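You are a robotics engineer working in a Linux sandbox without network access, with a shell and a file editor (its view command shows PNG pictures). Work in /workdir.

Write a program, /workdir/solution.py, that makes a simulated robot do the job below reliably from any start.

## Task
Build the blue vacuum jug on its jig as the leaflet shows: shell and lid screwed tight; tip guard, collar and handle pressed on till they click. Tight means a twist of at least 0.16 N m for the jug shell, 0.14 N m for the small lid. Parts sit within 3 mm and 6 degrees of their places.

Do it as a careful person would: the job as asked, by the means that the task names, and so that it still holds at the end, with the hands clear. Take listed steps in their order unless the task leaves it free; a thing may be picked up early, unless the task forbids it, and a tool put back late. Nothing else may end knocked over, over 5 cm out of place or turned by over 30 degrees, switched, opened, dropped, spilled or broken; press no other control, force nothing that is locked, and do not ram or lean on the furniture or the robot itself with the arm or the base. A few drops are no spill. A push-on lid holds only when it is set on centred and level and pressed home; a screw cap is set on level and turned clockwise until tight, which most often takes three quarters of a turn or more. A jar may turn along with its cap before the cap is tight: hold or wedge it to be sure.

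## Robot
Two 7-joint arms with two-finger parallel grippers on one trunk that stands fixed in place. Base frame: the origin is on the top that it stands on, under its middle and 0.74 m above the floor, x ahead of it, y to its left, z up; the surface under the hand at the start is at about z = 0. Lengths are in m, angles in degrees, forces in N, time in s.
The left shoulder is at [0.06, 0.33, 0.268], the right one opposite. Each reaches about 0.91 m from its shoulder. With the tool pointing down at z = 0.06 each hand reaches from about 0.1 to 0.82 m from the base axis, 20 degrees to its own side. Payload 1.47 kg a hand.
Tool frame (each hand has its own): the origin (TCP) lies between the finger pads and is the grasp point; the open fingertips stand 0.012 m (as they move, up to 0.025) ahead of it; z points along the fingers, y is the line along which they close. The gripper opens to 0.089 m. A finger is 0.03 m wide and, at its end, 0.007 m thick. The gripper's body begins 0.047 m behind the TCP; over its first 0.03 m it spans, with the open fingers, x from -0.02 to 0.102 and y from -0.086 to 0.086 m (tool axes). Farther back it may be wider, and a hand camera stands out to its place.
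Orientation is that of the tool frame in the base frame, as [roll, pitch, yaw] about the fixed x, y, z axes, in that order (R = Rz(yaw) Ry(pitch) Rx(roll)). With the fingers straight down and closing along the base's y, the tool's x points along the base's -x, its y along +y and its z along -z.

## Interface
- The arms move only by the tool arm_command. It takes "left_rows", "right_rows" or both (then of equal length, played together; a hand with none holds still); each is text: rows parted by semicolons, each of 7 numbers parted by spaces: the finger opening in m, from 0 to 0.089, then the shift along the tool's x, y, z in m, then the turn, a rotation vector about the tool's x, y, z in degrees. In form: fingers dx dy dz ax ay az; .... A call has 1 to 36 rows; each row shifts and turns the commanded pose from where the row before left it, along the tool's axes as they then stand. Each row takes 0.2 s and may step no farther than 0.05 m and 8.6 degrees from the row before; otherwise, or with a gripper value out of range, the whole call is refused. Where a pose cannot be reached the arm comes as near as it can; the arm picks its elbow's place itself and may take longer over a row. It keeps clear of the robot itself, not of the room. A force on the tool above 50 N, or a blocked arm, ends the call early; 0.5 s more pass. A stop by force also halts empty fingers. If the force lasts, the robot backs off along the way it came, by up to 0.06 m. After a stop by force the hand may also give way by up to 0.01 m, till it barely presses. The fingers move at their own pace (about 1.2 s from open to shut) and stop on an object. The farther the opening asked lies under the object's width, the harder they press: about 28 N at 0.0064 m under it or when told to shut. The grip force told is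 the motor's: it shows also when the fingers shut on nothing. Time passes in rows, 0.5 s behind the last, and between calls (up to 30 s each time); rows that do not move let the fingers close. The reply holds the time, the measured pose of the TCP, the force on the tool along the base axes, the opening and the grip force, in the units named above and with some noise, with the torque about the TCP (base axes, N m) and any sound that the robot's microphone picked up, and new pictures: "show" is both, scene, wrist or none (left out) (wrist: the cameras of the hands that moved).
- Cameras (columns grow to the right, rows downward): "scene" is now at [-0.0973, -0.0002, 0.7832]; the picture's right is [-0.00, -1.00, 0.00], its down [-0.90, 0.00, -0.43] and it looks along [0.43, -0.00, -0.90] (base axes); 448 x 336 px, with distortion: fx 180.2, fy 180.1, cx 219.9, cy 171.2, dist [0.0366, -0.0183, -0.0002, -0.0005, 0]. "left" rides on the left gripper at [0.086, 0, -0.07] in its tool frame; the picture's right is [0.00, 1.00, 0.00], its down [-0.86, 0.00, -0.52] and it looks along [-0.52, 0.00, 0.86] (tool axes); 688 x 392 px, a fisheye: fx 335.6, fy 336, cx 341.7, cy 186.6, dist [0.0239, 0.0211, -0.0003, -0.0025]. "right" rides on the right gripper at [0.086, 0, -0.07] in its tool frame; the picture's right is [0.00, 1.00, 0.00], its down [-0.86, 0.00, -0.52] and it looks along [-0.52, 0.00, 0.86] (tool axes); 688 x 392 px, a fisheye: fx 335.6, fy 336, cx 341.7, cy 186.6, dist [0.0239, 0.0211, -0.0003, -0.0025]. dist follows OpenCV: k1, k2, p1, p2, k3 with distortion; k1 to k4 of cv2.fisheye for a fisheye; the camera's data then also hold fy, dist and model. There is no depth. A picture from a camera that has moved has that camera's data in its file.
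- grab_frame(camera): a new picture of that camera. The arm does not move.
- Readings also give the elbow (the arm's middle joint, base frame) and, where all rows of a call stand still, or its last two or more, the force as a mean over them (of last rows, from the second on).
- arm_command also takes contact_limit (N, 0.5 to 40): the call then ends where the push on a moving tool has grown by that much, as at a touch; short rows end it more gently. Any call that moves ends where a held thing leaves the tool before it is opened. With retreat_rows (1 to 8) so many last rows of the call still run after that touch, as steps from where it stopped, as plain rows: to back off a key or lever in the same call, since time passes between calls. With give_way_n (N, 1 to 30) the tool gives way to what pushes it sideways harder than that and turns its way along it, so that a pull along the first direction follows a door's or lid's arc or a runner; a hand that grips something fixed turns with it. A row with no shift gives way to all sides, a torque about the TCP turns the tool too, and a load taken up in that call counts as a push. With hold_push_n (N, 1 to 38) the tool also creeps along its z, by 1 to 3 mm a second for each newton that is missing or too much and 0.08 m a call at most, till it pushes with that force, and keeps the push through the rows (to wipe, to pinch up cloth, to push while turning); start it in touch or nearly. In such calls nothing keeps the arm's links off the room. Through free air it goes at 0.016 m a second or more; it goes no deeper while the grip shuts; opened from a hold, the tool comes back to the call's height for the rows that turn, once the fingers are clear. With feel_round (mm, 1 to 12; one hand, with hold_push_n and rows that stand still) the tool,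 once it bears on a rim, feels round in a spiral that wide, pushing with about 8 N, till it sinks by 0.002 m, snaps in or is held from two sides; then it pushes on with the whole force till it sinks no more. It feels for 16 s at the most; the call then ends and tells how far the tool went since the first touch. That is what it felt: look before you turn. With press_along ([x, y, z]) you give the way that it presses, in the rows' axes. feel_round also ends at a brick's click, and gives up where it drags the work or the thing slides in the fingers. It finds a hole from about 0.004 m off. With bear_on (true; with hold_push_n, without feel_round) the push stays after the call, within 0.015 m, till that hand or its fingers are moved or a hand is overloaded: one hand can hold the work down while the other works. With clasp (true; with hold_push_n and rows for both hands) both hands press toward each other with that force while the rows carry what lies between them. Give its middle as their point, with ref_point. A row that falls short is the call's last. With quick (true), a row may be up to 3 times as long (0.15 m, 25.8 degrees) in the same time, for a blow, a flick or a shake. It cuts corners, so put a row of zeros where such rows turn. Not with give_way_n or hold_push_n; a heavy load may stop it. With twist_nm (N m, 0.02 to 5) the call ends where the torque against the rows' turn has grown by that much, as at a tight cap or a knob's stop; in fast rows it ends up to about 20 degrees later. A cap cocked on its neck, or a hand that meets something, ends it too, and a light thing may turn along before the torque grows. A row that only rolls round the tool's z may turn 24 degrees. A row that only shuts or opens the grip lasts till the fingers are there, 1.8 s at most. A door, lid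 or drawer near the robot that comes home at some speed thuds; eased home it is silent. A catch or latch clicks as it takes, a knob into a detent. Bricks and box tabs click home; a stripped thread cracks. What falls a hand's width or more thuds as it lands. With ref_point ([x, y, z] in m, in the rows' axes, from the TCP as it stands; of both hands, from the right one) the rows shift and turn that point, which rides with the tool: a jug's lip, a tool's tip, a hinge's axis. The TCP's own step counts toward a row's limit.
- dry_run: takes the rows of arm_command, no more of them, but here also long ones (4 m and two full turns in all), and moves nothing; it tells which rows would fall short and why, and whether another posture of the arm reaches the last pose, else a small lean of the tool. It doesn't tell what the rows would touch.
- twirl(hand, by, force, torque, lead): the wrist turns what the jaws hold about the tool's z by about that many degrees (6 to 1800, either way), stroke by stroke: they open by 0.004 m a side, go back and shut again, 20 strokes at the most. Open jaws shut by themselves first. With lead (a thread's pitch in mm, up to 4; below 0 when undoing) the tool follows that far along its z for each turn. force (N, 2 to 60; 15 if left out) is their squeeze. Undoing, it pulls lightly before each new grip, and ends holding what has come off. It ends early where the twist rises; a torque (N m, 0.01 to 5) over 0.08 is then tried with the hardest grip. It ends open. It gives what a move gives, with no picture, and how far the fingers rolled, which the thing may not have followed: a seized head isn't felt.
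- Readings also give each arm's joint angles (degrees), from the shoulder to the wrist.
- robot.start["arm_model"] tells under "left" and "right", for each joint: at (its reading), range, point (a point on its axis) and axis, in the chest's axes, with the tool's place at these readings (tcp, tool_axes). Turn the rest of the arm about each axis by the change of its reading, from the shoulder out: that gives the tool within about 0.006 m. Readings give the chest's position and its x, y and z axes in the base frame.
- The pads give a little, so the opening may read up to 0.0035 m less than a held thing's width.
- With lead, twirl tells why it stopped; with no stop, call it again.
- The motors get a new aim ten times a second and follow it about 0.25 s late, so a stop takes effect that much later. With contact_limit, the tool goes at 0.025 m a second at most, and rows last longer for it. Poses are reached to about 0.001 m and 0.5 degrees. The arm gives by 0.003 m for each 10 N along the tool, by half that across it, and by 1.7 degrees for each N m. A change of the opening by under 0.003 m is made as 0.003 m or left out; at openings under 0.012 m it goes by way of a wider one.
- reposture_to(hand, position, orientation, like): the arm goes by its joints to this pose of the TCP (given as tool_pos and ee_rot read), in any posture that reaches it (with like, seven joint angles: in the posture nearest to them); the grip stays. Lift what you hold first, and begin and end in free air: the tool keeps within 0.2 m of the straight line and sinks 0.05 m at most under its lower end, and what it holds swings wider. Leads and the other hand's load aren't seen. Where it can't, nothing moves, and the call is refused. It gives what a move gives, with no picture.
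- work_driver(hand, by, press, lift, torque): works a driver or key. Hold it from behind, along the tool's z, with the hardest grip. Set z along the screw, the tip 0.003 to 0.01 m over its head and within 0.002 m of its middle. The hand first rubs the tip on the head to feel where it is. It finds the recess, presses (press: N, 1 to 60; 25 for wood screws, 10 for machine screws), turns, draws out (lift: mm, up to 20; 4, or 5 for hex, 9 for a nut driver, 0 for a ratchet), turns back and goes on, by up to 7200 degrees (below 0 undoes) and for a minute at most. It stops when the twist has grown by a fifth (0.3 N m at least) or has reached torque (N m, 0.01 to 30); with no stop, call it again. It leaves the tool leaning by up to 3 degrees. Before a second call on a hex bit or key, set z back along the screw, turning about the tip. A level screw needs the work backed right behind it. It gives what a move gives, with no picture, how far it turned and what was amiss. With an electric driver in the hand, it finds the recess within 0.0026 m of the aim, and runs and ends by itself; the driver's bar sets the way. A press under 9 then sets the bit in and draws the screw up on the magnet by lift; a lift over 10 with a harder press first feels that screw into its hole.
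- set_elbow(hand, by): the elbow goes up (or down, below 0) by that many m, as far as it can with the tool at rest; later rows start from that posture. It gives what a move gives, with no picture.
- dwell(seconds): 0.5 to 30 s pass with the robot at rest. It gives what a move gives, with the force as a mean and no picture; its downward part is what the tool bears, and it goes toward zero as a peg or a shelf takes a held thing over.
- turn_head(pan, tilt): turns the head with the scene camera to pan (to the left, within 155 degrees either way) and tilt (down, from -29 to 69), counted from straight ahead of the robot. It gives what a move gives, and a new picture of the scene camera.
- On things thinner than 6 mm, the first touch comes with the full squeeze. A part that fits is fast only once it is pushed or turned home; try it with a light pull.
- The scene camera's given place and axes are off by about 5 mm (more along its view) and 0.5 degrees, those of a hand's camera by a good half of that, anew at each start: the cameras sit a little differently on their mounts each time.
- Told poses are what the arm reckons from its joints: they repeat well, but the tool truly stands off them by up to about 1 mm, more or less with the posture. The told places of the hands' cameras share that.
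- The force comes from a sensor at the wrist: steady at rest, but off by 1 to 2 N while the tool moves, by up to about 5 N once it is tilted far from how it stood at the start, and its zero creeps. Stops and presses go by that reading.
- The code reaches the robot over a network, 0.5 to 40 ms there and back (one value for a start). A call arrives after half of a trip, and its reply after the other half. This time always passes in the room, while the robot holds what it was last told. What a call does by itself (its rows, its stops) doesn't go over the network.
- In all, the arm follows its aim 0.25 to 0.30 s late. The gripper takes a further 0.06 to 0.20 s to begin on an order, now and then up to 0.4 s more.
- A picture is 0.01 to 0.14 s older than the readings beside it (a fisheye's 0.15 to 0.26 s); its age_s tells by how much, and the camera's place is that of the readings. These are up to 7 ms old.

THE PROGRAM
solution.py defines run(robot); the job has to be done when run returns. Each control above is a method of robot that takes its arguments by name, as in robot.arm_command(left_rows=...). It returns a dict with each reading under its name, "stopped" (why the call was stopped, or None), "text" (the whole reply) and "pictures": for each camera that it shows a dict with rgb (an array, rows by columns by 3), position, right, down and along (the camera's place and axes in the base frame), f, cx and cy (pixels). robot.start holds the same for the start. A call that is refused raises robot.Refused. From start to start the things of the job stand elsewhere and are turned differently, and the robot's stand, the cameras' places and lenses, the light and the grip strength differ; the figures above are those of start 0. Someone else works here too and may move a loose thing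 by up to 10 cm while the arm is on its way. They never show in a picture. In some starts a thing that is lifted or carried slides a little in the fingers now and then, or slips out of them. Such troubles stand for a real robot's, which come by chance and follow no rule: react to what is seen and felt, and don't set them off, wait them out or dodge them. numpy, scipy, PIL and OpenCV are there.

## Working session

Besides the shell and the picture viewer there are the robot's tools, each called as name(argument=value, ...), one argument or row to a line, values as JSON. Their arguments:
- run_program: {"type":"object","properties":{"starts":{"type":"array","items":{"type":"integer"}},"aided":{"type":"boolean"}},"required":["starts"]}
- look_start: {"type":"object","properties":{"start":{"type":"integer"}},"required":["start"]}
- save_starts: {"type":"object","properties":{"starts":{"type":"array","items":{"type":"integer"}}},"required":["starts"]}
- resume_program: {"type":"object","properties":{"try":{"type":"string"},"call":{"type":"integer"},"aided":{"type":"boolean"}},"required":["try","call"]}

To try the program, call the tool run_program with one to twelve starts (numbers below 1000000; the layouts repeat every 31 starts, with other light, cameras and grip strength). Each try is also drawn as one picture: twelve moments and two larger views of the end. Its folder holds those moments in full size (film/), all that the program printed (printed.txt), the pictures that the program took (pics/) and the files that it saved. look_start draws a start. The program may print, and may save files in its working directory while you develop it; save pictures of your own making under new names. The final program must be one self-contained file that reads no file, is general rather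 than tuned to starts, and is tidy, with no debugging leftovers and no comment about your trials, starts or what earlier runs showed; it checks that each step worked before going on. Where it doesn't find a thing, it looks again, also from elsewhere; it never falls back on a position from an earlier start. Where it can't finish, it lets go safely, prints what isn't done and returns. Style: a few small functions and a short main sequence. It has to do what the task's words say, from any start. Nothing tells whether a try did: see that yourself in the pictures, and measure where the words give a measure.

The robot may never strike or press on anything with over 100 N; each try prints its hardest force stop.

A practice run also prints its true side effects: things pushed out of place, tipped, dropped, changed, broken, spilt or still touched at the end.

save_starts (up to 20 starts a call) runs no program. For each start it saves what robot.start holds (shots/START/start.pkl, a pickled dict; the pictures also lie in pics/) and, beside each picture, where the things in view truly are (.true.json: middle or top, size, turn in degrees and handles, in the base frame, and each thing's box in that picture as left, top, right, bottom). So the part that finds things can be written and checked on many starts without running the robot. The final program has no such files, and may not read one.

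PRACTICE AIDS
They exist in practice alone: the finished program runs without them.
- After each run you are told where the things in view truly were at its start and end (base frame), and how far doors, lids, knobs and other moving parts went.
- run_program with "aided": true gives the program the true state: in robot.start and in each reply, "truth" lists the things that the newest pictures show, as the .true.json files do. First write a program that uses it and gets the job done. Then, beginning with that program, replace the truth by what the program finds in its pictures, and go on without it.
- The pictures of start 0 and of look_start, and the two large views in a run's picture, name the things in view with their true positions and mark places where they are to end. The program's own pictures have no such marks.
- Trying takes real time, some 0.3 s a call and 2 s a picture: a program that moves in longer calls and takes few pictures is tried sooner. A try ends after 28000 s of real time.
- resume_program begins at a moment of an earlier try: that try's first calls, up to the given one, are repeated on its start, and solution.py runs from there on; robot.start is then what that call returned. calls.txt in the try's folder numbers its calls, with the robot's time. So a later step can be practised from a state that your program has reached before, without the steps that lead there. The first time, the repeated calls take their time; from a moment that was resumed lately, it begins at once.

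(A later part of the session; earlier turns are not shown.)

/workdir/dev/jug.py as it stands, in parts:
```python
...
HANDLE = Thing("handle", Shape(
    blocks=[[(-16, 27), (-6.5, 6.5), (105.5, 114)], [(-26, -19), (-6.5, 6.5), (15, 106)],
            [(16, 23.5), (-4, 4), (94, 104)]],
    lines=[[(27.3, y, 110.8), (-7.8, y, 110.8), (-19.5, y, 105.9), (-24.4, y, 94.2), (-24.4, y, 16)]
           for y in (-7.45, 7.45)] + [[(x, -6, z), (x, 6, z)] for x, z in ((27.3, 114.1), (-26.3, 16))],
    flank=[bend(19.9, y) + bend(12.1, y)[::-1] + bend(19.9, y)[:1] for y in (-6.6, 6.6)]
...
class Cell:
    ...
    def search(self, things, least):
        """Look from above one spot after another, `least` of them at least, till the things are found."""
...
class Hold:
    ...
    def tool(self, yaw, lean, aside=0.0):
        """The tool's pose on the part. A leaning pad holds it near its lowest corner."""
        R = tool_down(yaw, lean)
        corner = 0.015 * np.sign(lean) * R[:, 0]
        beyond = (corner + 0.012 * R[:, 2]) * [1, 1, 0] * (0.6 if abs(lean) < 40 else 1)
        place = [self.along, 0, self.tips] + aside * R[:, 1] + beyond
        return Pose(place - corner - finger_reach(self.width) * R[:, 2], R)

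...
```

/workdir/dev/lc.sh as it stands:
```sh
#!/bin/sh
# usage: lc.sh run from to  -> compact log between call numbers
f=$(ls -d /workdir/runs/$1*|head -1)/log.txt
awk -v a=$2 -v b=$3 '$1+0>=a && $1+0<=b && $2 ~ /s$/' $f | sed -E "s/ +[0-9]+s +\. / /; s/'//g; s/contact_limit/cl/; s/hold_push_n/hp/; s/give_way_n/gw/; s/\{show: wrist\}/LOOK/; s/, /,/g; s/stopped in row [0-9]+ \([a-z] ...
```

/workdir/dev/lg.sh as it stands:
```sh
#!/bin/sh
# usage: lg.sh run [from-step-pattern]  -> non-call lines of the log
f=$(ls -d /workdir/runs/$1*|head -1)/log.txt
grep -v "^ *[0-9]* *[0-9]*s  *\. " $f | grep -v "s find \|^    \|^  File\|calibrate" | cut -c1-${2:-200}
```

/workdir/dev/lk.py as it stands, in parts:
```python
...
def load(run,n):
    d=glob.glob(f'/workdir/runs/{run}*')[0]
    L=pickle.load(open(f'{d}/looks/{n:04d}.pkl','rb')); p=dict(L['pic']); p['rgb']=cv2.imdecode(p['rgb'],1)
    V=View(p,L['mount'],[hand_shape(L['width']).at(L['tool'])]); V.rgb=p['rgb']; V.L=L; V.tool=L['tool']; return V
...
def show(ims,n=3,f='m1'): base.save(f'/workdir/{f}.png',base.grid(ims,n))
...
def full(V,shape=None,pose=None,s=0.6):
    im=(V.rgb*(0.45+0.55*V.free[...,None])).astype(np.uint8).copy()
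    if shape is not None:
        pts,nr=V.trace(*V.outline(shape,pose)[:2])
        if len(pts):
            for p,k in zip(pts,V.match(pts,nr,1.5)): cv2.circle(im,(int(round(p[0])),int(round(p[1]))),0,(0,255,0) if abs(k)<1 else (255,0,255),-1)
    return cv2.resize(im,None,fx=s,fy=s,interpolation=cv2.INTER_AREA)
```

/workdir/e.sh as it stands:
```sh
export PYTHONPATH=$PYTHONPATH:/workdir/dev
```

```bash
cd /workdir; cat src/2_parts.py; cat dev/harness.py; cat dev/wrapper.py
```

```text
# ---------------------------------------------------------------- the things on the bench

def smooth(*corners):
    """A rounded run of a section through the given (radius, height) corners."""
    radii, heights = np.array(corners, float).T
    steps = np.linspace(heights[0], heights[-1], int((heights[-1] - heights[0]) / 2))
    return list(zip(PchipInterpolator(heights, radii)(steps), steps))


def tube(inner, outer, height):
    section = [(inner, 0), (outer, 0), (outer, height), (inner, height)]
    return Shape(section, rims=section[1:])


def oblong(x0, x1, half, z):
    return [(x1, -half, z), (x0, -half, z), (x0, half, z), (x1, half, z), (x1, -half, z)]


def bend(radius, y):
    """A line along the handle, from its upper end round its corner to its lower end."""
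    corner = [(x - 7, y, z + 94) for x, z, _ in circle(radius, 0, 24)[6:13]]
    return [(27.2, y, 94 + radius), *corner, (-7 - radius, y, 15.3)]


def lying(height, tilt):
    return Pose([0, 0, height * MM], turn("y", tilt))


@dataclass(eq=False)
class Thing:
    """What a thing looks like. A tint is the log colour from above less the bench's, as brightness, blue and green;
    `sheen` widens it. `tumbled` lists other ways to rest than upright, each with its tint. `plain` is the least share
    of its edges that a picture of it shows, and `likely` the likeness that ends a hunt for it."""
    name: str
    shape: Shape
    tint: tuple
    sheen: float = 1.0
    tumbled: tuple = ()
    headings: range = range(1)
    plain: float = 0.55
    likely: float = 0.34
    reversible: bool = False

    @property
    def span(self):
        """How high it may stand, any way up."""
        return max(self.shape.height, min(2 * self.shape.radius, 0.09))

    def middle(self, pose):
        return pose.apply(self.shape.middle)

    def least(self, pose):
        return self.plain * (0.73 if pose.tilt > 45 else 1)

    def settled(self, pose):
        """The plainest pose that looks like the given one: level and on the bench where it nearly is."""
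        middle = self.middle(pose)
        if len(self.headings) == 1:
            axis = pose.R[:, 2] * (-1 if self.reversible and pose.tilt > 90 else 1)
            pose = Pose(R=turn("z", heading(axis)) @ turn("y", math.degrees(math.acos(axis[2]))))
        R = turn("z", pose.yaw) if pose.tilt < 3 else pose.R
        if middle[2] < self.shape.depth(R) + 2.5 * MM:
            middle[2] = self.shape.depth(R)
        return Pose(middle - R @ self.shape.middle, R)

    def solid(self, pose):
        if self is LEAFLET:
            return polyhedron(pose, [(-0.866, 0, 0.5, 0.004), (1, 0, 0, 0.2), (0, 1, 0, 0.217), (0, -1, 0, 0.217),
                                     (0, 0, 1, 0.27)])
        return self.shape.at(pose)


ANY_WAY, NEARLY = range(0, 360, 5), range(-9, 10, 3)
LEAFLET = Thing("leaflet", Shape(
    lines=[[(153, -210, 265), (0, -210, 0), (0, 210, 0), (153, 210, 265)]]), (0.3, 0.2, 0.03), sheen=2,
    headings=range(-12, 13, 4))
JIG = Thing("jig", Shape(
    blocks=[[(-60, 60), (-60, 60), (0, 12)], [(-12, 12), (-82, 82), (0, 3)]],
    lines=[oblong(-60, 60, 60, 12)] + [[(y, x, z) for x, y, z in oblong(s * 82.3, s * 62, 12, 3)[:4]]
                                       for s in (-1, 1)]),
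    (0.62, 0.39, 0.02), headings=range(-40, 41, 5))
CUP = Thing("cup", Shape(
    [(7, 0), (40.7, 0), (40.7, 33), (36.5, 33), (36.5, 12), (7, 12)],
    rims=[(40.7, 0), (40.7, 33), (36.5, 33)]), (-0.57, 0.44, 0), sheen=2, plain=0.5)
STAND = Thing("handle stand", Shape(
    blocks=[[(-37, 37), (-20, 20), (0, 4)], [(9.5, 23.4), (-7.8, 7.8), (0, 103)]],
    lines=[oblong(-36.8, 36.8, 20, 4)] + [[(x, y, 10), (x, y, 103)] for x in (9.5, 23.4) for y in (-7.8, 7.8)]),
    (-0.38, 0.36, -0.01), sheen=1.5, headings=ANY_WAY)
CAP = Thing("base cap", Shape(
    [(0, 0), (18, 0), (18, 7), (38, 7), (38, 0), (44, 0), (44, 12), (39.5, 12), (39.5, 20), (37.2, 20), (37.2, 10),
     (0, 10)], rims=[(44, 12), (39.5, 20.1), (37.2, 20.1), (37.2, 10.3), (42, 0), (38, 0), (18, 0), (13, 0)]),
    (0.29, 0.47, -0.05))
GUARD = Thing("tip guard", tube(4.8, 7.45, 11.1), (-0.36, -0.39, -0.28), sheen=3, plain=0.3, reversible=True)
CUSHION = Thing("cushion", tube(7.9, 18.1, 11.7), (-0.49, 0.35, -0.01), reversible=True)
LINER = Thing("liner", Shape(
    [(0, 0), (3.5, 0), (3.5, 8), *smooth((24, 8), (29, 14), (34, 23), (34.8, 30), (34.8, 68), (31.8, 86), (26.2, 100),
                                         (19.2, 111)), (19.2, 135.8), (15.3, 135.8), (15.3, 100), (0, 100)],
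    rims=[(19.2, 135.8), (15.3, 135.8)]),
    (-0.45, 0.54, -0.11), sheen=1.5, likely=0.18,
    tumbled=((lying(35.5, 92), (0.12, 0.41, -0.04)), (lying(26.5, 75.2), (0.12, 0.41, -0.04))))
GASKET = Thing("gasket", Shape(
    [(19.2, 0), (22.2, 0), (22.2, 11), (14.6, 11), (14.6, 8.5), (19.2, 8.5)],
    rims=[(19.2, 0), (22.2, 0), (22.2, 11), (14.6, 11)]), (0.07, 0.22, 0))
SHELL = Thing("shell", Shape(
    [(42, 0), *smooth((44, 0), (44.2, 30), (43.4, 60), (41.2, 85), (36.8, 104), (30.3, 120.7)),
     (25.2, 120.7), (25.2, 136.4), (22.5, 136.4), (22.5, 117), (33, 104), (40, 60)],
    rims=[(44, 0), (41.8, 0), (30.3, 120.7), (25.2, 136.4), (22.5, 136.4)]),
    (-0.31, 0.77, 0.02), sheen=2, likely=0.2, tumbled=((lying(47.7, 93.6), (0.52, 0.69, 0.04)),))
RING = Thing("trim ring", Shape(
    [(26.3, 0), (31, 0), (31, 4.3), (26.3, 4.3)], rims=[(26.3, 4.3), (31, 4.3)]),
    (0.14, 0.07, -0.01), reversible=True)
COLLAR = Thing("collar", Shape(
    [(26, 0), (30.6, 0), (29.7, 8), (29.7, 35), (22.5, 35), (22.5, 14), (15.5, 14), (15.5, 11), (26, 11)],
    rims=[(30.6, 0.2), (29.7, 35), (22.5, 35), (26, 0)],
    blocks=[[(-44, -28), (-7.8, 7.8), (12, 25)], [(20, 38), (-7, 7), (27, 36)]],
    lines=[[(25.4, -15.5, 35), (43.9, 0, 35.6), (25.4, 15.5, 35)], oblong(-44, -30, 7.9, 25.1)[:4],
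           oblong(-40.7, -32.5, 4.1, 25.1)]), (-0.14, 0.38, -0.05), headings=ANY_WAY)
HANDLE = Thing("handle", Shape(
    blocks=[[(-16, 27), (-6.5, 6.5), (105.5, 114)], [(-26, -19), (-6.5, 6.5), (15, 106)],
            [(16, 23.5), (-4, 4), (94, 104)]],
    lines=[[(27.3, y, 110.8), (-7.8, y, 110.8), (-19.5, y, 105.9), (-24.4, y, 94.2), (-24.4, y, 16)]
           for y in (-7.45, 7.45)] + [[(x, -6, z), (x, 6, z)] for x, z in ((27.3, 114.1), (-26.3, 16))],
    flank=[bend(19.9, y) + bend(12.1, y)[::-1] + bend(19.9, y)[:1] for y in (-6.6, 6.6)]
    + [[(16, y, 105), (16, y, 95), (24, y, 95), (24, y, 105)] for y in (-4, 4)]),
    (-0.38, 0.36, -0.01), headings=ANY_WAY, likely=0.27)
STRAINER = Thing("strainer", Shape(
    [(0, 0), (13, 0), (14, 40), (21.2, 40), (21.2, 42), (12.5, 42), (12, 2), (0, 2)],
    rims=[(13, 0), (21.2, 42), (12.5, 42)]), (-0.3, -0.4, 0.17), sheen=4)
LID = Thing("lid", Shape(
    [(0, 0), (21, 0), (21, 13), (30.1, 13), (30.1, 25), (0, 25)], rims=[(30.1, 14.5), (30.1, 25.1), (20, 0)],
    blocks=[[(-44, 3), (-7, 7), (25, 27)], [(-44, -30), (-7, 7), (27, 31)]],
    lines=[[(-40, -7, 31.3), (3.7, -7, 27), (3.7, 7, 27), (-40, 7, 31.3)], [(-44.3, -3, 31.3), (-44.3, 3, 31.3)]]),
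    (0.67, 0.57, 0.02), headings=ANY_WAY)
ON_STAND = Pose([-3.8 * MM, 0, 0])
HOLDERS = {LINER: (CUP, Pose(4.5 * MM * UP)), HANDLE: (STAND, ON_STAND)}
"""dev wrapper: logs calls, keeps pictures and states"""
import sys,os,pickle,time,traceback,functools
sys.path.insert(0,'/workdir/dev')
import jug
from jug import *
np.set_printoptions(precision=4,suppress=True,linewidth=200)
HAND=['left']; T0=time.time(); N=[0]; PICS=[]; TRUTH={}
NM={CAP:'small base cap',GUARD:'tip guard',CUSHION:'rubber cushion',LINER:'glass liner',GASKET:'neck gasket',SHELL:'jug shell',RING:'trim ring',COLLAR:'spout collar',STRAINER:'short strainer',LID:'small lid',HANDLE:'jug handle'}
ALL={t.name:t for t in [*SEARCH_ORDER,HANDLE]}
def log(*a): print(f'{N[0]:3d} {time.time()-T0:4.0f}s',*a,file=open('log.txt','a'))
TROUBLES=[]; LIMIT=[8]
def _print(*a):
    log('PRINT',*a); print(*a)
    if 'moving' not in a[0] and 'giving' not in a[0] and ':' in a[0]: TROUBLES.append(a[0])
    if 'not found' in a[0] or TROUBLES.count(a[0])>=3 or len(TROUBLES)>LIMIT[0]: raise SystemError('dev abort')
jug.print=_print
def fmt(p): return 'None' if p is None else f'{(p.p*1000).round(1)} t{p.tilt:.1f} y{p.yaw:.1f}'
def vs(th,p):
    t=TRUTH.get(NM.get(th))
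    if t is None or p is None: return ''
    c=np.array(t['centre']); m=th.middle(p)
    if th is HANDLE: m=p.apply([0,0,0.0645])
    return f"| err {((m-c)*1000).round(1)} truth t{t['tilt']} y{t['yaw']}"
_call=Cell.call
def call(s,name,**kw):
    try: r=_call(s,name,**kw)
    except s.robot.Refused as e: log('   REFUSED',name,kw.get('position'),np.round(kw.get('like',0)),e); raise
    N[0]+=1
    h=HAND[0]=kw.get('hand') or ('left' if 'left_rows' in kw else 'right' if 'right_rows' in kw else HAND[0])
    extra=[l for l in r['text'].split('\n') if not l.startswith(('t:','left','right','chest','head','stops so'))]
    rows=kw.get(h+'_rows','')
    log('   .',name[:3],h[0],rows.count(';')+1,{k:v for k,v in kw.items() if not k.endswith('rows') and k not in('like','position','orientation','hand')} or '',r.get('t'),r.get(h+'_tool_pos'),r.get(h+'_ee_rot'),'q7',r[h+'_joint angles'][6],'F',r.get(h+'_force'),'M',r.get(h+'_moment'),'w',r.get(h+'_grip_width'),r.get(h+'_gripper_force'),extra or '')
    if r.get('pictures'):
        TRUTH.clear(); TRUTH.update({t['name']:t for t in r.get('truth') or []})
        p=dict(r['pictures'][h]); p['rgb']=cv2.imencode('.png',p['rgb'])[1]; a=s.arms[h=='right']
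        os.makedirs('looks',exist_ok=True)
        pickle.dump(dict(pic=p,truth=dict(TRUTH),side=h,width=a.width,tool=a.pose,mount=a.mount,where={k.name:v for k,v in s.where.items()},load=a.load and (a.load.part.name,a.load.pose,a.load.sighting),built=[t.name for t in s.built],by=next(f.name for f in traceback.extract_stack()[::-1] if f.name not in('call','follow','wait','look'))),open(f'looks/{N[0]:04d}.pkl','wb'))
    return r
Cell.call=call
SHARES=[]
_ag=View.agreement
def ag(s,*a,**k):
    r=_ag(s,*a,**k); SHARES.append(round(float(r),2)); return r
View.agreement=ag
def wrap_(owner,name,after):
    f=getattr(owner,name)
    @functools.wraps(f)
    def g(*a,**k):
        SHARES.clear(); t=time.time()
        try: r=f(*a,**k)
        except Trouble as e: log(name,'TROUBLE',e,SHARES[-4:]); raise
        log(name,after(r,*a,**k)); return r
    setattr(owner,name,g)
wrap_(jug,'find',lambda r,th,v,h=():f'{th.name} n={len(v)} {fmt(r)} {[(round(float(d[0]),2),round(float(d[1]),2)) for d in jug.DEBUG]}' if hasattr(jug,'DEBUG') else f'{th.name} n={len(v)} {fmt(r)}')
wrap_(jug,'calibrate',lambda r,v,j:f'n={len(v)} {fmt(r[0])} jig {fmt(r[1])} {SHARES[-4:]}')
wrap_(jug,'close_look',lambda r,c,a,p,*x:f'{p.name} {SHARES} {fmt(c.where.get(p))} {vs(p,c.where.get(p))}')
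_rl=jug.refit_load
def rl(arm,view):
    b=arm.load.pose; SHARES.clear()
    try: return _rl(arm,view)
    finally:
        pt=arm.load.part; log('refit',pt.name,SHARES,'moved',((pt.middle(arm.load.pose)-pt.middle(b))*1000).round(1),Rotation.from_matrix(arm.load.pose.R@b.R.T).as_rotvec(degrees=True).round(1),vs(pt,arm.load_pose))
jug.refit_load=rl
wrap_(jug,'line_up',lambda r,c,a,s,seat:f'{SHARES[-1:]} {fmt(r)} shift {((r.p-seat.p)*1000).round(1)}')
wrap_(jug,'lower',lambda r,a,*x,**k:f'{r*1000:.1f}')
_fit=jug.fit_all; LAST=[None]
def fit(*a,**k): LAST[0]=_fit(*a,**k); return LAST[0]
jug.fit_all=fit
RATED=[]
_rt=jug.rating
def rt(*a): r=_rt(*a); RATED.append(round(float(r),2)); return r
jug.rating=rt
def scanned(r,c,th,m,h,hints):
    x=sorted(RATED)[::-1][:4]; RATED.clear(); return f'{th.name} at {m.round(2)} h{h[0]} {x} {fmt(r[1])} {vs(th,r[1])}'
wrap_(Cell,'scan',scanned)
wrap_(Cell,'recover',lambda r,c,th,*a:f'{th.name} {fmt(c.where[th])}')
wrap_(jug,'inspect',lambda r,c,a,s,seat:f'{s.part.name} {r} {SHARES} {fmt(seat.inverse()@LAST[0])} {vs(s.part,LAST[0])}')
wrap_(jug,'restage',lambda r,c,s:f'{s.part.name} {r} {fmt(c.where.get(s.part))}')
_take=jug.take
def take(c,ch):
    a,l,q=ch[0]; log('take',l.part.name,a.side,'lean',round(180-l.pose.tilt),'rest',round(l.rest.tilt),round(l.rest.p[2]*1000),'cost',round(l.cost,1),q.round()); return _take(c,ch)
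jug.take=take
def state(c): return dict(where={k.name:v for k,v in c.where.items()},built=[t.name for t in c.built],mounts=[a.mount for a in c.arms],n=N[0],model=c.robot.start['arm_model'],chest=c.robot.start['chest position'])
_install=jug.install
def install(c,step):
    log('=== STEP',step.part.name); pickle.dump(state(c),open(f'state_{N[0]}.pkl','wb'))
    return _install(c,step)
jug.install=install
class RB:
    def __init__(s,robot,S): s._r=robot; s.start={**robot.start,'arm_model':S['model'],'chest position':S['chest']}
    def __getattr__(s,n): return getattr(s._r,n)
def resume(robot,path,lost={}):
    S=pickle.load(open(path,'rb')); N[0]=S['n']
    def ready(c):
        c.where={ALL[k]:v for k,v in S['where'].items()}; c.built=[ALL[k] for k in S['built']]; c.missing=set()
        for a,m in zip(c.arms,S['mounts']): a.mount=m; a.opening=a.width
        for k,p in lost.items(): c.where[ALL[k]]=Pose(p); c.lose(ALL[k])
    Cell.get_ready=ready; inst=jug.install
    jug.install=lambda c,s: None if s.part in c.built else inst(c,s)
    go(RB(robot,S))
def go(robot):
    try: jug.run(robot)
    except Exception as e: log(traceback.format_exc()); print('EXC',repr(e)[:200])
    log('END')
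import sys; sys.path.insert(0,'/workdir/dev')
import harness
def run(robot): harness.go(robot)
```

```bash
cd /workdir; . ./e.sh; cat src/1_geometry.py | head -80; sh dev/lg.sh 077_start320 190 | sed -n '/=== STEP handle/,$p' | grep -v '^ *[0-9]* *[0-9]*s lower' | head -90
```

```text
import contextlib
import itertools
import math
import warnings
from dataclasses import dataclass, field, replace
from functools import cached_property

import cv2
import numpy as np
from scipy.interpolate import PchipInterpolator
from scipy.sparse.csgraph import dijkstra
from scipy.spatial.transform import Rotation

warnings.filterwarnings("ignore", "Gimbal lock")

MM = 0.001
UP = np.array([0.0, 0.0, 1.0])
OPEN = 0.089
BENCH = np.array([(-0.04, 0.68), (-0.72, 0.84)])


class Trouble(Exception):
    """A step did not work out; the message says what was seen or felt."""


# ---------------------------------------------------------------- geometry

def turn(axis, degrees):
    return Rotation.from_euler(axis, degrees, degrees=True).as_matrix()


def tool_down(yaw, lean=0.0):
    """Fingers down, camera toward `yaw`; with `lean` the fingers point away from the camera's side."""
    return turn("z", yaw) @ turn("y", lean) @ np.diag([1.0, -1.0, -1.0])


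def heading(vector):
    return math.degrees(math.atan2(vector[1], vector[0]))


def wrap(degrees):
    return (degrees + 180.0) % 360.0 - 180.0


def norm(vectors):
    vectors = np.asarray(vectors, float)
    return np.sqrt(np.einsum("...i,...i", vectors, vectors))


@dataclass
class Pose:
    p: np.ndarray = (0, 0, 0)
    R: np.ndarray = field(default_factory=lambda: np.eye(3))

    def __post_init__(self):
        self.p = np.array(self.p, float)

    def __matmul__(self, other):
        return Pose(self.p + self.R @ other.p, self.R @ other.R)

    def inverse(self):
        return Pose(-self.R.T @ self.p, self.R.T)

    def apply(self, points):
        return np.asarray(points) @ self.R.T + self.p

    def shifted(self, by):
        return Pose(self.p + by, self.R)

    def backed(self, by):
        return self.shifted(-by * self.R[:, 2])

    def spun(self, degrees, about):
        """Turned about the vertical through the point `about`."""
        spin = turn("z", degrees)
        return Pose(about + spin @ (self.p - about), spin @ self.R)

    @property
    def yaw(self):
        return heading(self.R[:, 0])
466 1237s === STEP handle
466 1237s take handle left lean 0 rest 0 0 cost 0.0 [ 56.  34.   0.  76.  -0.  70. -34.]
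470 1242s close_look handle [0.02, 0.92] [ 411.9 -202.     0. ] t0.0 y89.5 | err [-3.1 -1.   0.5] truth t0 y90.0
474 1246s close_look handle [0.16, 0.94] [ 412.6 -201.4    0. ] t0.0 y89.5 | err [-2.4 -0.4  0.5] truth t0 y90.0
482 1258s PRINT handle: the left hand did not get there (stopped (left hand): the held thing left the tool; the commanded pose is now the measured one)
501 1287s scan handle at [ 0.33 -0.11  0.02] h0.16 [0.0, 0.0, 0.0, 0.0] [228.   22.2  18.6] t87.3 y87.1 | err [211.3 -57.8  13.7] truth t90 y-97.0
516 1314s scan handle at [ 0.36 -0.09  0.02] h0.16 [0.0, 0.0, 0.0, 0.0] [231.   23.3  17.8] t86.2 y87.2 | err [214.2 -56.6  14. ] truth t90 y-97.0
532 1338s scan handle at [ 0.12 -0.09  0.02] h0.16 [0.32, 0.0, 0.0, 0.0] [21.3 89.9 -7.2] t76.3 y-96.9 | err [ 1.3 -0.5  0.1] truth t90 y-97.0
548 1364s scan handle at [ 0.08  0.08 -0.  ] h0.015 [0.55, 0.48, 0.35, 0.21] [16.  84.9  7.6] t90.7 y-97.9 | err [-1.1  0.1 -1.2] truth t90 y-97.0
552 1369s recover handle [16.  84.9  9.5] t90.7 y-97.9
552 1370s PRINT moving the handle to a free place
552 1370s take handle right lean 65 rest 0 0 cost 8.4 [  71.    9.    0.  134.   36.   47. -129.]
557 1377s close_look handle [0.09, 0.77] [17.4 82.6  9.5] t90.7 y-97.2 | err [ 0.3 -1.5  0.7] truth t90 y-97.0
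561 1382s close_look handle [0.56, 0.6] [17.3 82.8  9.5] t90.7 y-97.2 | err [ 0.3 -1.3  0.7] truth t90 y-97.0
572 1404s refit handle [0.44, 0.44, 0.59] moved [0.  0.2 4.4] [ -0.  -14.5   0. ] | err [-1.5  0.8 -3.4] truth t2 y89.0
575 1410s refit handle [0.33, 0.42, 0.47] moved [ 0.  -0.1  0.3] [-0.  0.  0.] | err [-0.4  0.9 -3.2] truth t17 y89.0
585 1427s restage handle True [ 412.6 -201.4    0. ] t0.0 y89.5
589 1432s take handle left lean 0 rest 0 0 cost 0.0 [ 56.  33.   0.  77.  -0.  70. -35.]
593 1439s close_look handle [0.15, 0.38] [ 412.6 -201.4    0. ] t0.0 y89.5 | err [  9.6 -35.4  53.5] truth t95 y56.0
593 1439s PRINT handle: it is not where it was
607 1461s scan handle at [ 0.41 -0.2   0.02] h0.16 [0.28, 0.27, 0.11, 0.0] [ 458.6 -201.4   18.6] t95.6 y56.4 | err [2.2 0.3 1.3] truth t95 y56.0
620 1483s scan handle at [ 0.41 -0.17  0.  ] h0.015 [0.32, 0.32, 0.32, 0.31] [ 457.5 -201.7   22.7] t98.2 y56.2 | err [1.7 0.2 2.6] truth t95 y56.0
622 1488s recover handle [ 457.5 -201.7   23.5] t98.2 y56.2
622 1489s PRINT moving the handle to a free place
622 1489s take handle right lean 45 rest 0 0 cost 8.6 [ 64.   3.   0. 155. -70.  58. 158.]
628 1496s close_look handle [0.53, 0.55] [ 456.5 -201.    23.5] t98.2 y56.5 | err [0.5 0.6 3.3] truth t95 y56.0
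632 1501s close_look handle [0.46, 0.52] [ 455.  -200.1   23.5] t98.2 y56.5 | err [-1.   1.5  2.3] truth t95 y56.0
643 1519s restage TROUBLE the right hand did not get there (stopped (right hand): the held thing left the tool; the commanded pose is now the measured one) [0.46, 0.52]
643 1519s PRINT handle: the right hand did not get there (stopped (right hand): the held thing left the tool; the commanded pose is now the measured one)
660 1542s scan handle at [ 0.4  -0.24  0.02] h0.16 [0.4, 0.26, 0.25, 0.0] [ 362.2 -219.6   33.4] t92.0 y169.0 | err [2.1 0.8 4.2] truth t90 y6.0
673 1563s scan handle at [ 0.31 -0.23  0.  ] h0.015 [0.35, 0.34, 0.34, 0.33] [ 365.5 -220.8   31.8] t89.9 y-73.1 | err [ 5.3 -0.2  4.9] truth t90 y6.0
675 1567s recover handle [ 365.5 -220.8   31.8] t89.9 y-73.1
675 1573s PRINT moving the handle to a free place
675 1573s take handle left lean 125 rest 0 0 cost 1.2 [54. 50.  0. 66. 30. 84. 52.]
679 1583s close_look handle [0.32, 0.83] [ 357.1 -221.5   31.8] t89.9 y-73.5 | err [-3.1 -0.4  4.9] truth t90 y6.0
683 1588s close_look handle [0.25, 0.89] [ 355.7 -222.    31.8] t89.9 y-73.5 | err [-4.6 -1.   4.9] truth t90 y6.0
692 1603s refit handle [0.4, 1.0, 1.0] moved [ 0.  -0.3  0.5] [ 0. -0. -0.] | err [-1.4 -3.7  5.7] truth t90 y76.0
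839 1819s restage TROUBLE it stays 5 mm too high []
839 1819s PRINT handle: it stays 5 mm too high
843 1825s refit handle [0.53, 0.67, 0.67] moved [-0.  -0.2 -0.2] [-0.  0. -0.] | err [-3.9 -3.2 -0.8] truth t98 y-138.0
850 1836s PRINT moving the handle to a free place
850 1836s take handle left lean 125 rest 0 0 cost 1.1 [-31.  -0.   0. 141.   1.  73.   4.]
853 1841s close_look handle [0.69, 0.78] [331.9 497.7  29.2] t91.7 y-105.2 | err [-2.2 -2.4  0.4] truth t90 y37.0
857 1846s close_look handle [0.43, 0.45] [331.3 497.3  29.2] t91.7 y-105.2 | err [-2.8 -2.8  0.4] truth t90 y37.0
864 1856s refit handle [0.8, 1.0, 1.0] moved [-0.  -0.2 -0.2] [-0.  0.  0.] | err [-0.7 -4.   0.5] truth t90 y21.0
870 1864s restage handle True [274.2 516.3  29.2] t91.7 y-45.5
871 1867s PRINT moving the handle to a free place
871 1867s take handle left lean 45 rest 0 0 cost 6.8 [ 28.  -9.   0. 159. -40.  68. -28.]
875 1872s close_look handle [0.53, 0.67] [267.5 524.6  29.2] t91.7 y-42.5 | err [-2.6  4.9  0.4] truth t90 y97.0
879 1877s close_look handle [0.4, 0.55] [267.1 527.   29.2] t91.7 y-42.5 | err [-3.   7.3  0.4] truth t90 y97.0
890 1900s refit handle [0.58, 0.78, 0.78] moved [0.1 0.2 0.5] [-0.  0.  0.] | err [-4.1 -1.  -9.5] truth t3 y89.0
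970 2053s restage handle True [ 412.6 -201.4    0. ] t0.0 y89.5
973 2057s take handle left lean 0 rest 0 0 cost 0.0 [ 56.  33.   0.  77.  -0.  70. -35.]
977 2064s close_look handle [0.2, 0.44] [ 412.6 -201.4    0. ] t0.0 y89.5 | err [73.6 53.6 56.5] truth t90 y-151.0
977 2064s PRINT handle: it is not where it was
990 2085s scan handle at [ 0.41 -0.2   0.02] h0.16 [0.58, 0.24, 0.23, 0.21] [ 306.1 -198.4    8.1] t90.4 y-151.2 | err [-1.9  0.1 -0.4] truth t90 y-151.0
1003 2109s scan handle at [ 0.33 -0.25 -0.  ] h0.015 [0.53, 0.53, 0.53, 0.53] [ 307.1 -198.8    7.8] t90.0 y-151.1 | err [-0.7 -0.2 -0.2] truth t90 y-151.0
1005 2115s recover handle [ 307.1 -198.8    7.9] t90.0 y-151.1
1005 2115s PRINT moving the handle to a free place
1005 2115s take handle right lean 45 rest 0 0 cost 9.0 [ -44.   17.   30.  132.   25.   68. -148.]
1010 2123s close_look handle [0.71, 0.76] [ 307.  -198.9    7.9] t90.0 y-151.2 | err [-0.9 -0.4 -0.1] truth t90 y-151.0
1014 2128s close_look handle [0.69, 0.79] [ 307.  -198.6    7.9] t90.0 y-151.2 | err [-0.9 -0.1 -0.1] truth t90 y-151.0
1024 2145s refit handle [0.29, 0.24, 0.65] moved [ 1.9 -0.   4.7] [-0.  -7.1  0. ] | err [-2.   1.  -5.4] truth t1 y88.0
1034 2163s restage handle True [ 412.6 -201.4    0. ] t0.0 y89.5
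1038 2168s take handle left lean 0 rest 0 0 cost 0.0 [ 56.  33.   0.  77.  -0.  70. -35.]
1042 2174s close_look handle [0.24, 0.41] [ 412.6 -201.4    0. ] t0.0 y89.5 | err [12.6 34.6 56.5] truth t90 y0.0
1042 2174s PRINT handle: it is not where it was
1042 2174s Traceback (most recent call last):
jug.Trouble: it is not where it was

During handling of the above exception, another exception occurred:

Traceback (most recent call last):
SystemError: dev abort

1042 2174s END
```

```bash
cd /workdir; . ./e.sh; sh dev/lc.sh 077_start320 1022 1036 200; echo; sh dev/lc.sh 077_start320 571 586 200; cat dev/lk.py
```

```text
1022 rep r 1 1668.5 [0.4184,-0.2657,0.1495] [-138.0,17.9,47.7] q-44.1 F [0.7,0.3,0.5] M [-0.04,-0.02,0.04] w 0.0101 28.6 
1023 rep r 1 1670.3 [0.4353,-0.2241,0.1478] [179.6,45.0,-0.9] q9.6 F [0.8,0.2,0.1] M [-0.01,0.03,0.01] w 0.0101 28.4 
1024 arm r 1 LOOK 1671.1 [0.4351,-0.2242,0.1478] [179.8,45.0,-0.8] q9.5 F [0.8,0.1,0.2] M [0.0,0.0,0.0] w 0.0101 27.2 
1024 2145s refit handle [0.29,0.24,0.65] moved [ 1.9 -0. 4.7] [-0. -7.1 0. ] | err [-2. 1. -5.4] truth t1 y88.0
1025 arm r 2 1672.3 [0.4323,-0.2247,0.135] [-180.0,38.0,-0.6] q9.4 F [0.7,0.6,0.5] M [-0.07,0.0,0.06] w 0.0101 27.8 
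1026 arm r 3 {cl: 6} 1673.9 [0.4322,-0.2243,0.1095] [-180.0,38.1,-0.6] q9.1 F [0.7,0.4,0.4] M [-0.04,0.0,0.04] w 0.0101 27.9 
1027 arm r 6 {cl: 4} 1675.7 [0.4324,-0.2241,0.0994] [-180.0,38.1,-0.6] q8.9 F [0.7,0.9,0.8] M [-0.04,0.0,0.05] w 0.0101 27.5 ["TOUCH
1028 arm r 3 {cl: 4} 1676.7 [0.4325,-0.2241,0.0993] [-180.0,38.1,-0.6] q8.9 F [0.8,0.2,1.1] M [0.0,0.03,0.03] w 0.0101 27.5 ["TOUCH
1028 2152s lower 4.0
1029 arm r 13 {hp: 2.5} 1679.9 [0.4314,-0.2247,0.0991] [-179.7,38.1,-0.4] q8.6 F [0.0,-0.1,3.5] M [0.1,0.05,0.06] w 0.0101 27.7 
1030 arm r 8 {hp: 1,gw: 1} 1682.1 [0.4321,-0.2244,0.0998] [179.5,37.9,-0.9] q9.2 F [0.3,0.0,1.7] M [0.03,0.0,0.03] w 0.0101 27.9 
1031 arm r 3 {cl: 4} 1683.1 [0.4321,-0.2243,0.0997] [179.5,37.9,-0.9] q9.3 F [0.7,0.2,1.6] M [0.01,0.05,0.04] w 0.0101 27.7 ["TOUCH
1031 2160s lower 4.2
1032 arm r 2 1684.5 [0.4321,-0.2243,0.0997] [179.5,37.9,-0.9] q9.3 F [0.9,0.2,0.5] M [-0.02,0.04,0.02] w 0.0168 0.1 
1033 arm r 3 1685.7 [0.4381,-0.2247,0.1085] [179.5,37.9,-0.9] q9.3 F [0.8,0.5,0.5] M [-0.05,0.03,0.04] w 0.0168 0.1 
1034 arm r 3 1686.9 [0.4662,-0.2246,0.1442] [179.5,38.0,-0.9] q9.7 F [0.4,0.2,0.2] M [-0.01,0.0,0.01] w 0.0168 0.0 
1034 2163s restage handle True [ 412.6 -201.4 0. ] t0.0 y89.5
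1035 arm r 3 1688.1 [0.4734,-0.2245,0.1536] [179.5,37.9,-0.9] q9.7 F [0.6,0.2,0.3] M [-0.01,0.01,0.01] w 0.0168 0.0 
1036 arm r 3 1689.3 [0.5018,-0.2242,0.1902] [179.5,37.9,-0.9] q10.1 F [0.3,0.0,0.5] M [0.0,-0.04,0.0] w 0.0168 0.1 

571 rep r 1 954.0 [0.4333,-0.2255,0.1429] [179.9,65.1,-0.5] q10.2 F [1.0,1.0,-0.1] M [-0.05,0.03,0.13] w 0.0097 28.0 
572 arm r 1 LOOK 955.6 [0.4329,-0.2242,0.1425] [179.9,65.2,-0.4] q10.3 F [0.7,0.9,-0.1] M [-0.05,0.0,0.12] w 0.0097 27.7 
572 1404s refit handle [0.44,0.44,0.59] moved [0. 0.2 4.4] [ -0. -14.5 0. ] | err [-1.5 0.8 -3.4] truth t2 y89.0
573 rep r 1 957.6 [0.4328,-0.2934,0.1921] [179.9,65.2,-0.5] q3.8 F [0.7,1.1,0.2] M [-0.06,-0.04,0.14] w 0.0097 27.6 
574 rep r 1 959.6 [0.429,-0.2254,0.149] [-180.0,50.3,-0.6] q9.8 F [1.0,0.9,0.2] M [-0.08,0.03,0.1] w 0.0097 27.3 
575 arm r 1 LOOK 960.4 [0.4291,-0.2252,0.149] [-180.0,50.3,-0.6] q9.8 F [1.2,0.9,0.4] M [-0.07,0.02,0.1] w 0.0097 28.1 
575 1410s refit handle [0.33,0.42,0.47] moved [ 0. -0.1 0.3] [-0. 0. 0.] | err [-0.4 0.9 -3.2] truth t17 y89.0
576 arm r 1 961.5 [0.4295,-0.2251,0.1297] [-180.0,50.3,-0.6] q9.5 F [1.0,1.2,0.4] M [-0.1,0.0,0.13] w 0.0097 28.2 
577 arm r 3 {cl: 6} 963.1 [0.4295,-0.225,0.1044] [-180.0,50.4,-0.6] q9.1 F [0.8,0.9,0.1] M [-0.08,0.01,0.1] w 0.0097 28.3 
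578 arm r 6 {cl: 4} 964.6 [0.4297,-0.2249,0.0971] [-180.0,50.3,-0.5] q9.0 F [0.9,0.6,1.1] M [-0.04,0.03,0.09] w 0.0097 27.7 ["TOUCH
579 arm r 4 {cl: 4} 965.6 [0.4297,-0.2248,0.097] [-179.9,50.4,-0.5] q9.0 F [0.8,0.8,1.5] M [-0.03,0.06,0.12] w 0.0097 28.0 ["TOUCH
579 1416s lower 7.4
580 arm r 13 {hp: 2.5} 968.8 [0.4248,-0.225,0.0935] [-180.0,50.3,-0.6] q9.0 F [0.9,0.7,0.4] M [-0.06,-0.01,0.07] w 0.0097 28.3 
581 arm r 8 {hp: 1,gw: 1} 971.0 [0.4248,-0.2251,0.0936] [-180.0,50.3,-0.6] q9.0 F [0.9,1.0,0.4] M [-0.09,-0.01,0.11] w 0.0097 28.2 
582 arm r 3 {cl: 4} 972.2 [0.425,-0.2249,0.0868] [-180.0,50.3,-0.6] q8.9 F [1.2,0.7,0.4] M [-0.06,0.02,0.08] w 0.0097 27.8 
582 1424s lower -2.9
583 arm r 2 973.6 [0.425,-0.2249,0.0867] [-180.0,50.3,-0.6] q8.9 F [0.8,1.0,0.6] M [-0.09,-0.02,0.11] w 0.0172 0.0 
584 arm r 3 974.8 [0.434,-0.2254,0.0936] [-180.0,50.3,-0.6] q9.0 F [0.6,1.0,0.3] M [-0.09,-0.01,0.1] w 0.0172 0.0 
585 arm r 3 976.0 [0.469,-0.2254,0.1227] [-180.0,50.3,-0.6] q9.5 F [0.3,1.0,0.2] M [-0.09,-0.02,0.1] w 0.0172 0.0 
585 1427s restage handle True [ 412.6 -201.4 0. ] t0.0 y89.5
586 arm r 3 977.4 [0.4784,-0.2255,0.13] [-180.0,50.3,-0.6] q9.7 F [0.7,1.1,0.4] M [-0.1,0.0,0.12] w 0.0172 0.0 
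"""view the looks saved by the harness"""
import sys,pickle,glob,os
sys.path.insert(0,'/workdir/dev')
import jug
from jug import *
import base
np.set_printoptions(precision=4,suppress=True,linewidth=170)
ALL={t.name:t for t in [*SEARCH_ORDER,HANDLE]}
def load(run,n):
    d=glob.glob(f'/workdir/runs/{run}*')[0]
    L=pickle.load(open(f'{d}/looks/{n:04d}.pkl','rb')); p=dict(L['pic']); p['rgb']=cv2.imdecode(p['rgb'],1)
    V=View(p,L['mount'],[hand_shape(L['width']).at(L['tool'])]); V.rgb=p['rgb']; V.L=L; V.tool=L['tool']; return V
def overlay(V,shape,pose,n=450,pad=1.15,gain=1.3,dots=True):
    pts,nr=V.trace(*V.outline(shape,pose)[:2]); allp=V.project(pose.apply(shape.edges(pose.inverse().apply(V.pose.p))[0]))
    lo,hi=allp.min(0),allp.max(0); m=(lo+hi)/2; s=n/((hi-lo).max()*pad+6)
    im=cv2.warpAffine(V.rgb,np.array([[s,0,n/2-s*m[0]],[0,s,n/2-s*m[1]]]),(n,n),flags=cv2.INTER_CUBIC); im=(255*(im/255.)**(1/gain)).astype(np.uint8)
    if len(pts) and dots:
        o=V.match(pts,nr,1.5)
        for p,k in zip((pts-m)*s+n/2,o): cv2.circle(im,(int(round(p[0])),int(round(p[1]))),1,(0,255,0) if abs(k)<1 else (255,0,255),-1)
    return im
def show(ims,n=3,f='m1'): base.save(f'/workdir/{f}.png',base.grid(ims,n))
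def tpose(V,name,th):
    t=V.L['truth'][name]; return Pose(np.array(t['centre'])-th.shape.height/2*UP)
def masked(run,n):
    V=load(run,n); W={ALL[k]:v for k,v in V.L['where'].items()}; built=[ALL[k] for k in V.L.get('built',[])]
    class A:
        width=V.L['width']; pose=V.tool
        def look(s,b): V.blinds+=b; return V
    c=Cell.__new__(Cell); c.where=W; c.built=built
    c.arms=[type('X',(),dict(shoulder=np.array([0.06,s,0.268]))) for s in (.33,-.33)]
    return c.masked_look(A()),c
def looks(run,a,b): return [n for n in sorted(int(f[:4]) for f in os.listdir(glob.glob(f'/workdir/runs/{run}*')[0]+'/looks')) if a<n<=b]
def full(V,shape=None,pose=None,s=0.6):
    im=(V.rgb*(0.45+0.55*V.free[...,None])).astype(np.uint8).copy()
    if shape is not None:
        pts,nr=V.trace(*V.outline(shape,pose)[:2])
        if len(pts):
            for p,k in zip(pts,V.match(pts,nr,1.5)): cv2.circle(im,(int(round(p[0])),int(round(p[1]))),0,(0,255,0) if abs(k)<1 else (255,0,255),-1)
    return cv2.resize(im,None,fx=s,fy=s,interpolation=cv2.INTER_AREA)
```

```bash
cd /workdir; . ./e.sh; cat > /tmp/a.py <<'E'
from lk import *
ims=[]
for n in (572,575,890,1024):
    V=load('077_start320',n); nm,lp,sg=V.L['load']
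    ims.append(full(V,HANDLE.shape,V.tool@lp,s=0.9))
    print(n,V.L['truth'].get('jug handle'))
show(ims,2)
E
python /tmp/a.py
```

```text
572 {'name': 'jug handle', 'centre': [0.412, -0.202, 0.126], 'size': [0.054, 0.015, 0.099], 'yaw': 89.0, 'tilt': 2, 'foot_top_z': [0.076, 0.176]}
575 {'name': 'jug handle', 'centre': [0.413, -0.203, 0.127], 'size': [0.054, 0.015, 0.099], 'yaw': 89.0, 'tilt': 17, 'foot_top_z': [0.078, 0.177]}
890 {'name': 'jug handle', 'centre': [0.416, -0.201, 0.134], 'size': [0.054, 0.015, 0.099], 'yaw': 89.0, 'tilt': 3, 'foot_top_z': [0.083, 0.185]}
1024 {'name': 'jug handle', 'centre': [0.414, -0.202, 0.125], 'size': [0.054, 0.015, 0.099], 'yaw': 88.0, 'tilt': 1, 'foot_top_z': [0.075, 0.176]}
```

View /workdir/m1.png

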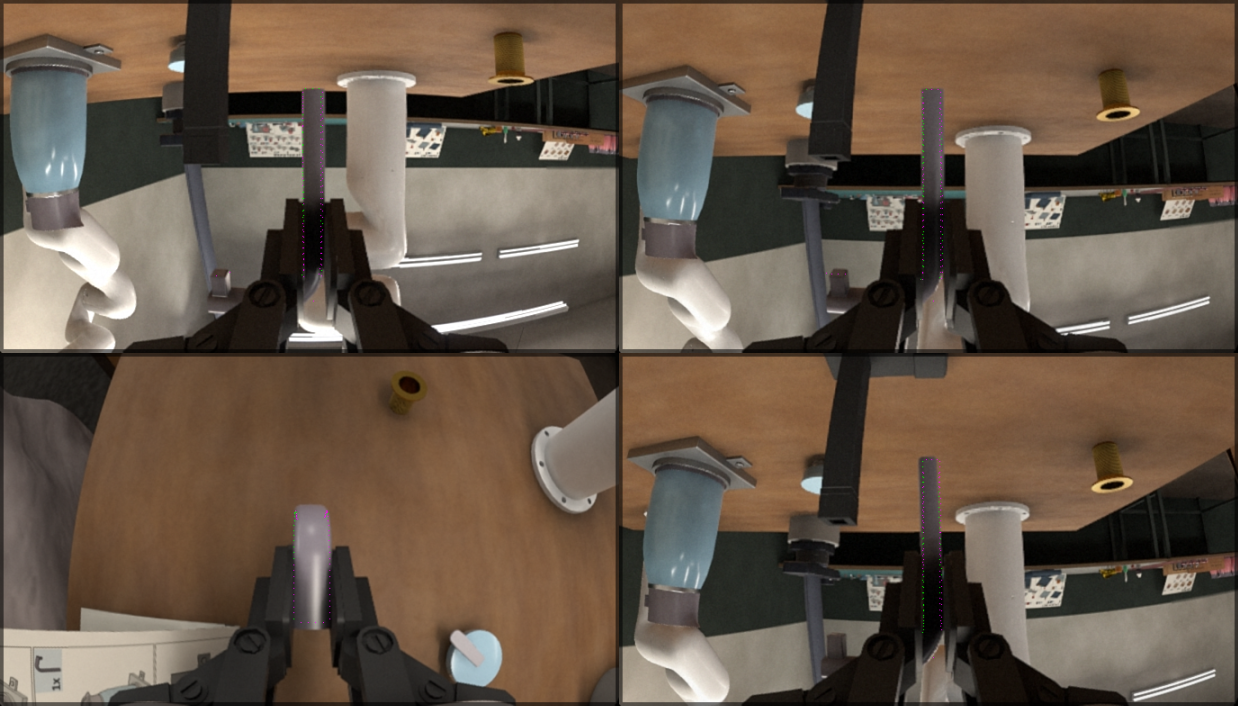

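```bash
cd /workdir; . ./e.sh; cat dev/t20.py; grep -h "refit \(liner\|shell\)" runs/0[6-7]*/log.txt | awk '{ $1=""; $2=""; print }' | python -c "
import sys,re
n=0
for l in sys.stdin:
    m=re.search(r'moved \[(.*?)\] \[(.*?)\]',l); r=[float(x) for x in m.group(2).split()]; n+=1
    if abs(r[1])>5: print(l.strip())
print(n)"
```

```text
import sys,pickle,glob,re
sys.path.insert(0,'/workdir/dev')
from lk import *
NM={'strainer':'short strainer','lid':'small lid','handle':'jug handle','collar':'spout collar','trim ring':'trim ring'}
want=sys.argv[1]; base_=ALL[sys.argv[2]]
res=[]
for d in sorted(glob.glob('/workdir/runs/06[49]_*')+glob.glob('/workdir/runs/07[3-9]_*')):
    r=os.path.basename(d)
    if not os.path.exists(d+'/log.txt'): continue
    L=open(d+'/log.txt').read().split('\n')
    for i,l in enumerate(L):
        if f's refit {want}' in l and 'line_up [' in L[i+1] and 'err' in l:
            n=int(l.split()[0]); V=load(r,n); T=V.L['truth']
            if 'jug shell' not in T: continue
            e=np.array(re.search(r'err \[([^\]]*)\]',l).group(1).split(),float)[:2]
            axis=np.array(T['jug shell']['centre'][:2])*1000
            W={ALL[k]:v for k,v in V.L['where'].items()}
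            if base_ not in W: continue
            part=ALL[want]; lp=V.tool@V.L['load'][1]
            b0=list(V.blinds); out=[]
            for B in (JIG,base_):
                V.blinds=b0+[part.solid(lp)]+[t.solid(p) for t,p in W.items() if t is not B]
                seen=V.fit(B.shape,V.locate(B,W[B],0.003,[0]),np.array([MM,MM,0,0,0,0]))
                sh=V.agreement(B.shape,seen,0.1); shown=V.outline(B.shape,seen)[2]
                out.append((seen.p[:2]*1000-axis-e,sh,shown,(seen.p[2]-W[B].p[2])*1000))
            print(r,n,V.L['side'][0],*(f'| {o[0].round(1)} sh{o[1]:.2f} vis{o[2]:.2f} dz{o[3]:.1f}' for o in out)); res.append([o[0] for o in out])
            break
res=np.array(res); print('rms',np.sqrt((res**2).sum(2).mean(0)),'max',np.sqrt((res**2).sum(2)).max(0))
refit shell [0.3, 0.3, 0.44] moved [ 5. -0. 30.3] [-0. 24.1 -0. ] | err [13.4 25.3 -3.7] truth t1 y-178.0
refit shell [0.31, 0.34, 0.67] moved [-3.7 -0.2 -6.3] [ 0. -5.5 0. ] | err [ 0.3 -7.1 2.2] truth t1 y-71.0
refit liner [0.59, 0.59, 0.68] moved [-1.1 0.2 3.8] [-0. 8.1 0. ] | err [ 0.2 -1. -4.2] truth t92 y120.0
refit liner [0.12, 0.12, 0.74] moved [4.8 0.1 7.1] [ 0. -6.2 -0. ] | err [-3. -4.3 4.1] truth t3 y107.0
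refit shell [0.02, 0.18, 0.67] moved [0.3 0.5 6. ] [ 0. -5.6 0. ] | err [ 0.4 -0.5 -0.8] truth t5 y-97.0
refit shell [0.12, 0.12, 0.41] moved [-15.2 0. 14. ] [ -0. -17. 0.] | err [-2.1 3.9 -0.9] truth t15 y-77.0
refit liner [0.26, 0.39, 0.71] moved [-29.2 -0.1 -55. ] [-0. 56.7 -0. ] | err [35.8 43.8 29.2] truth t1 y-136.0
239
```

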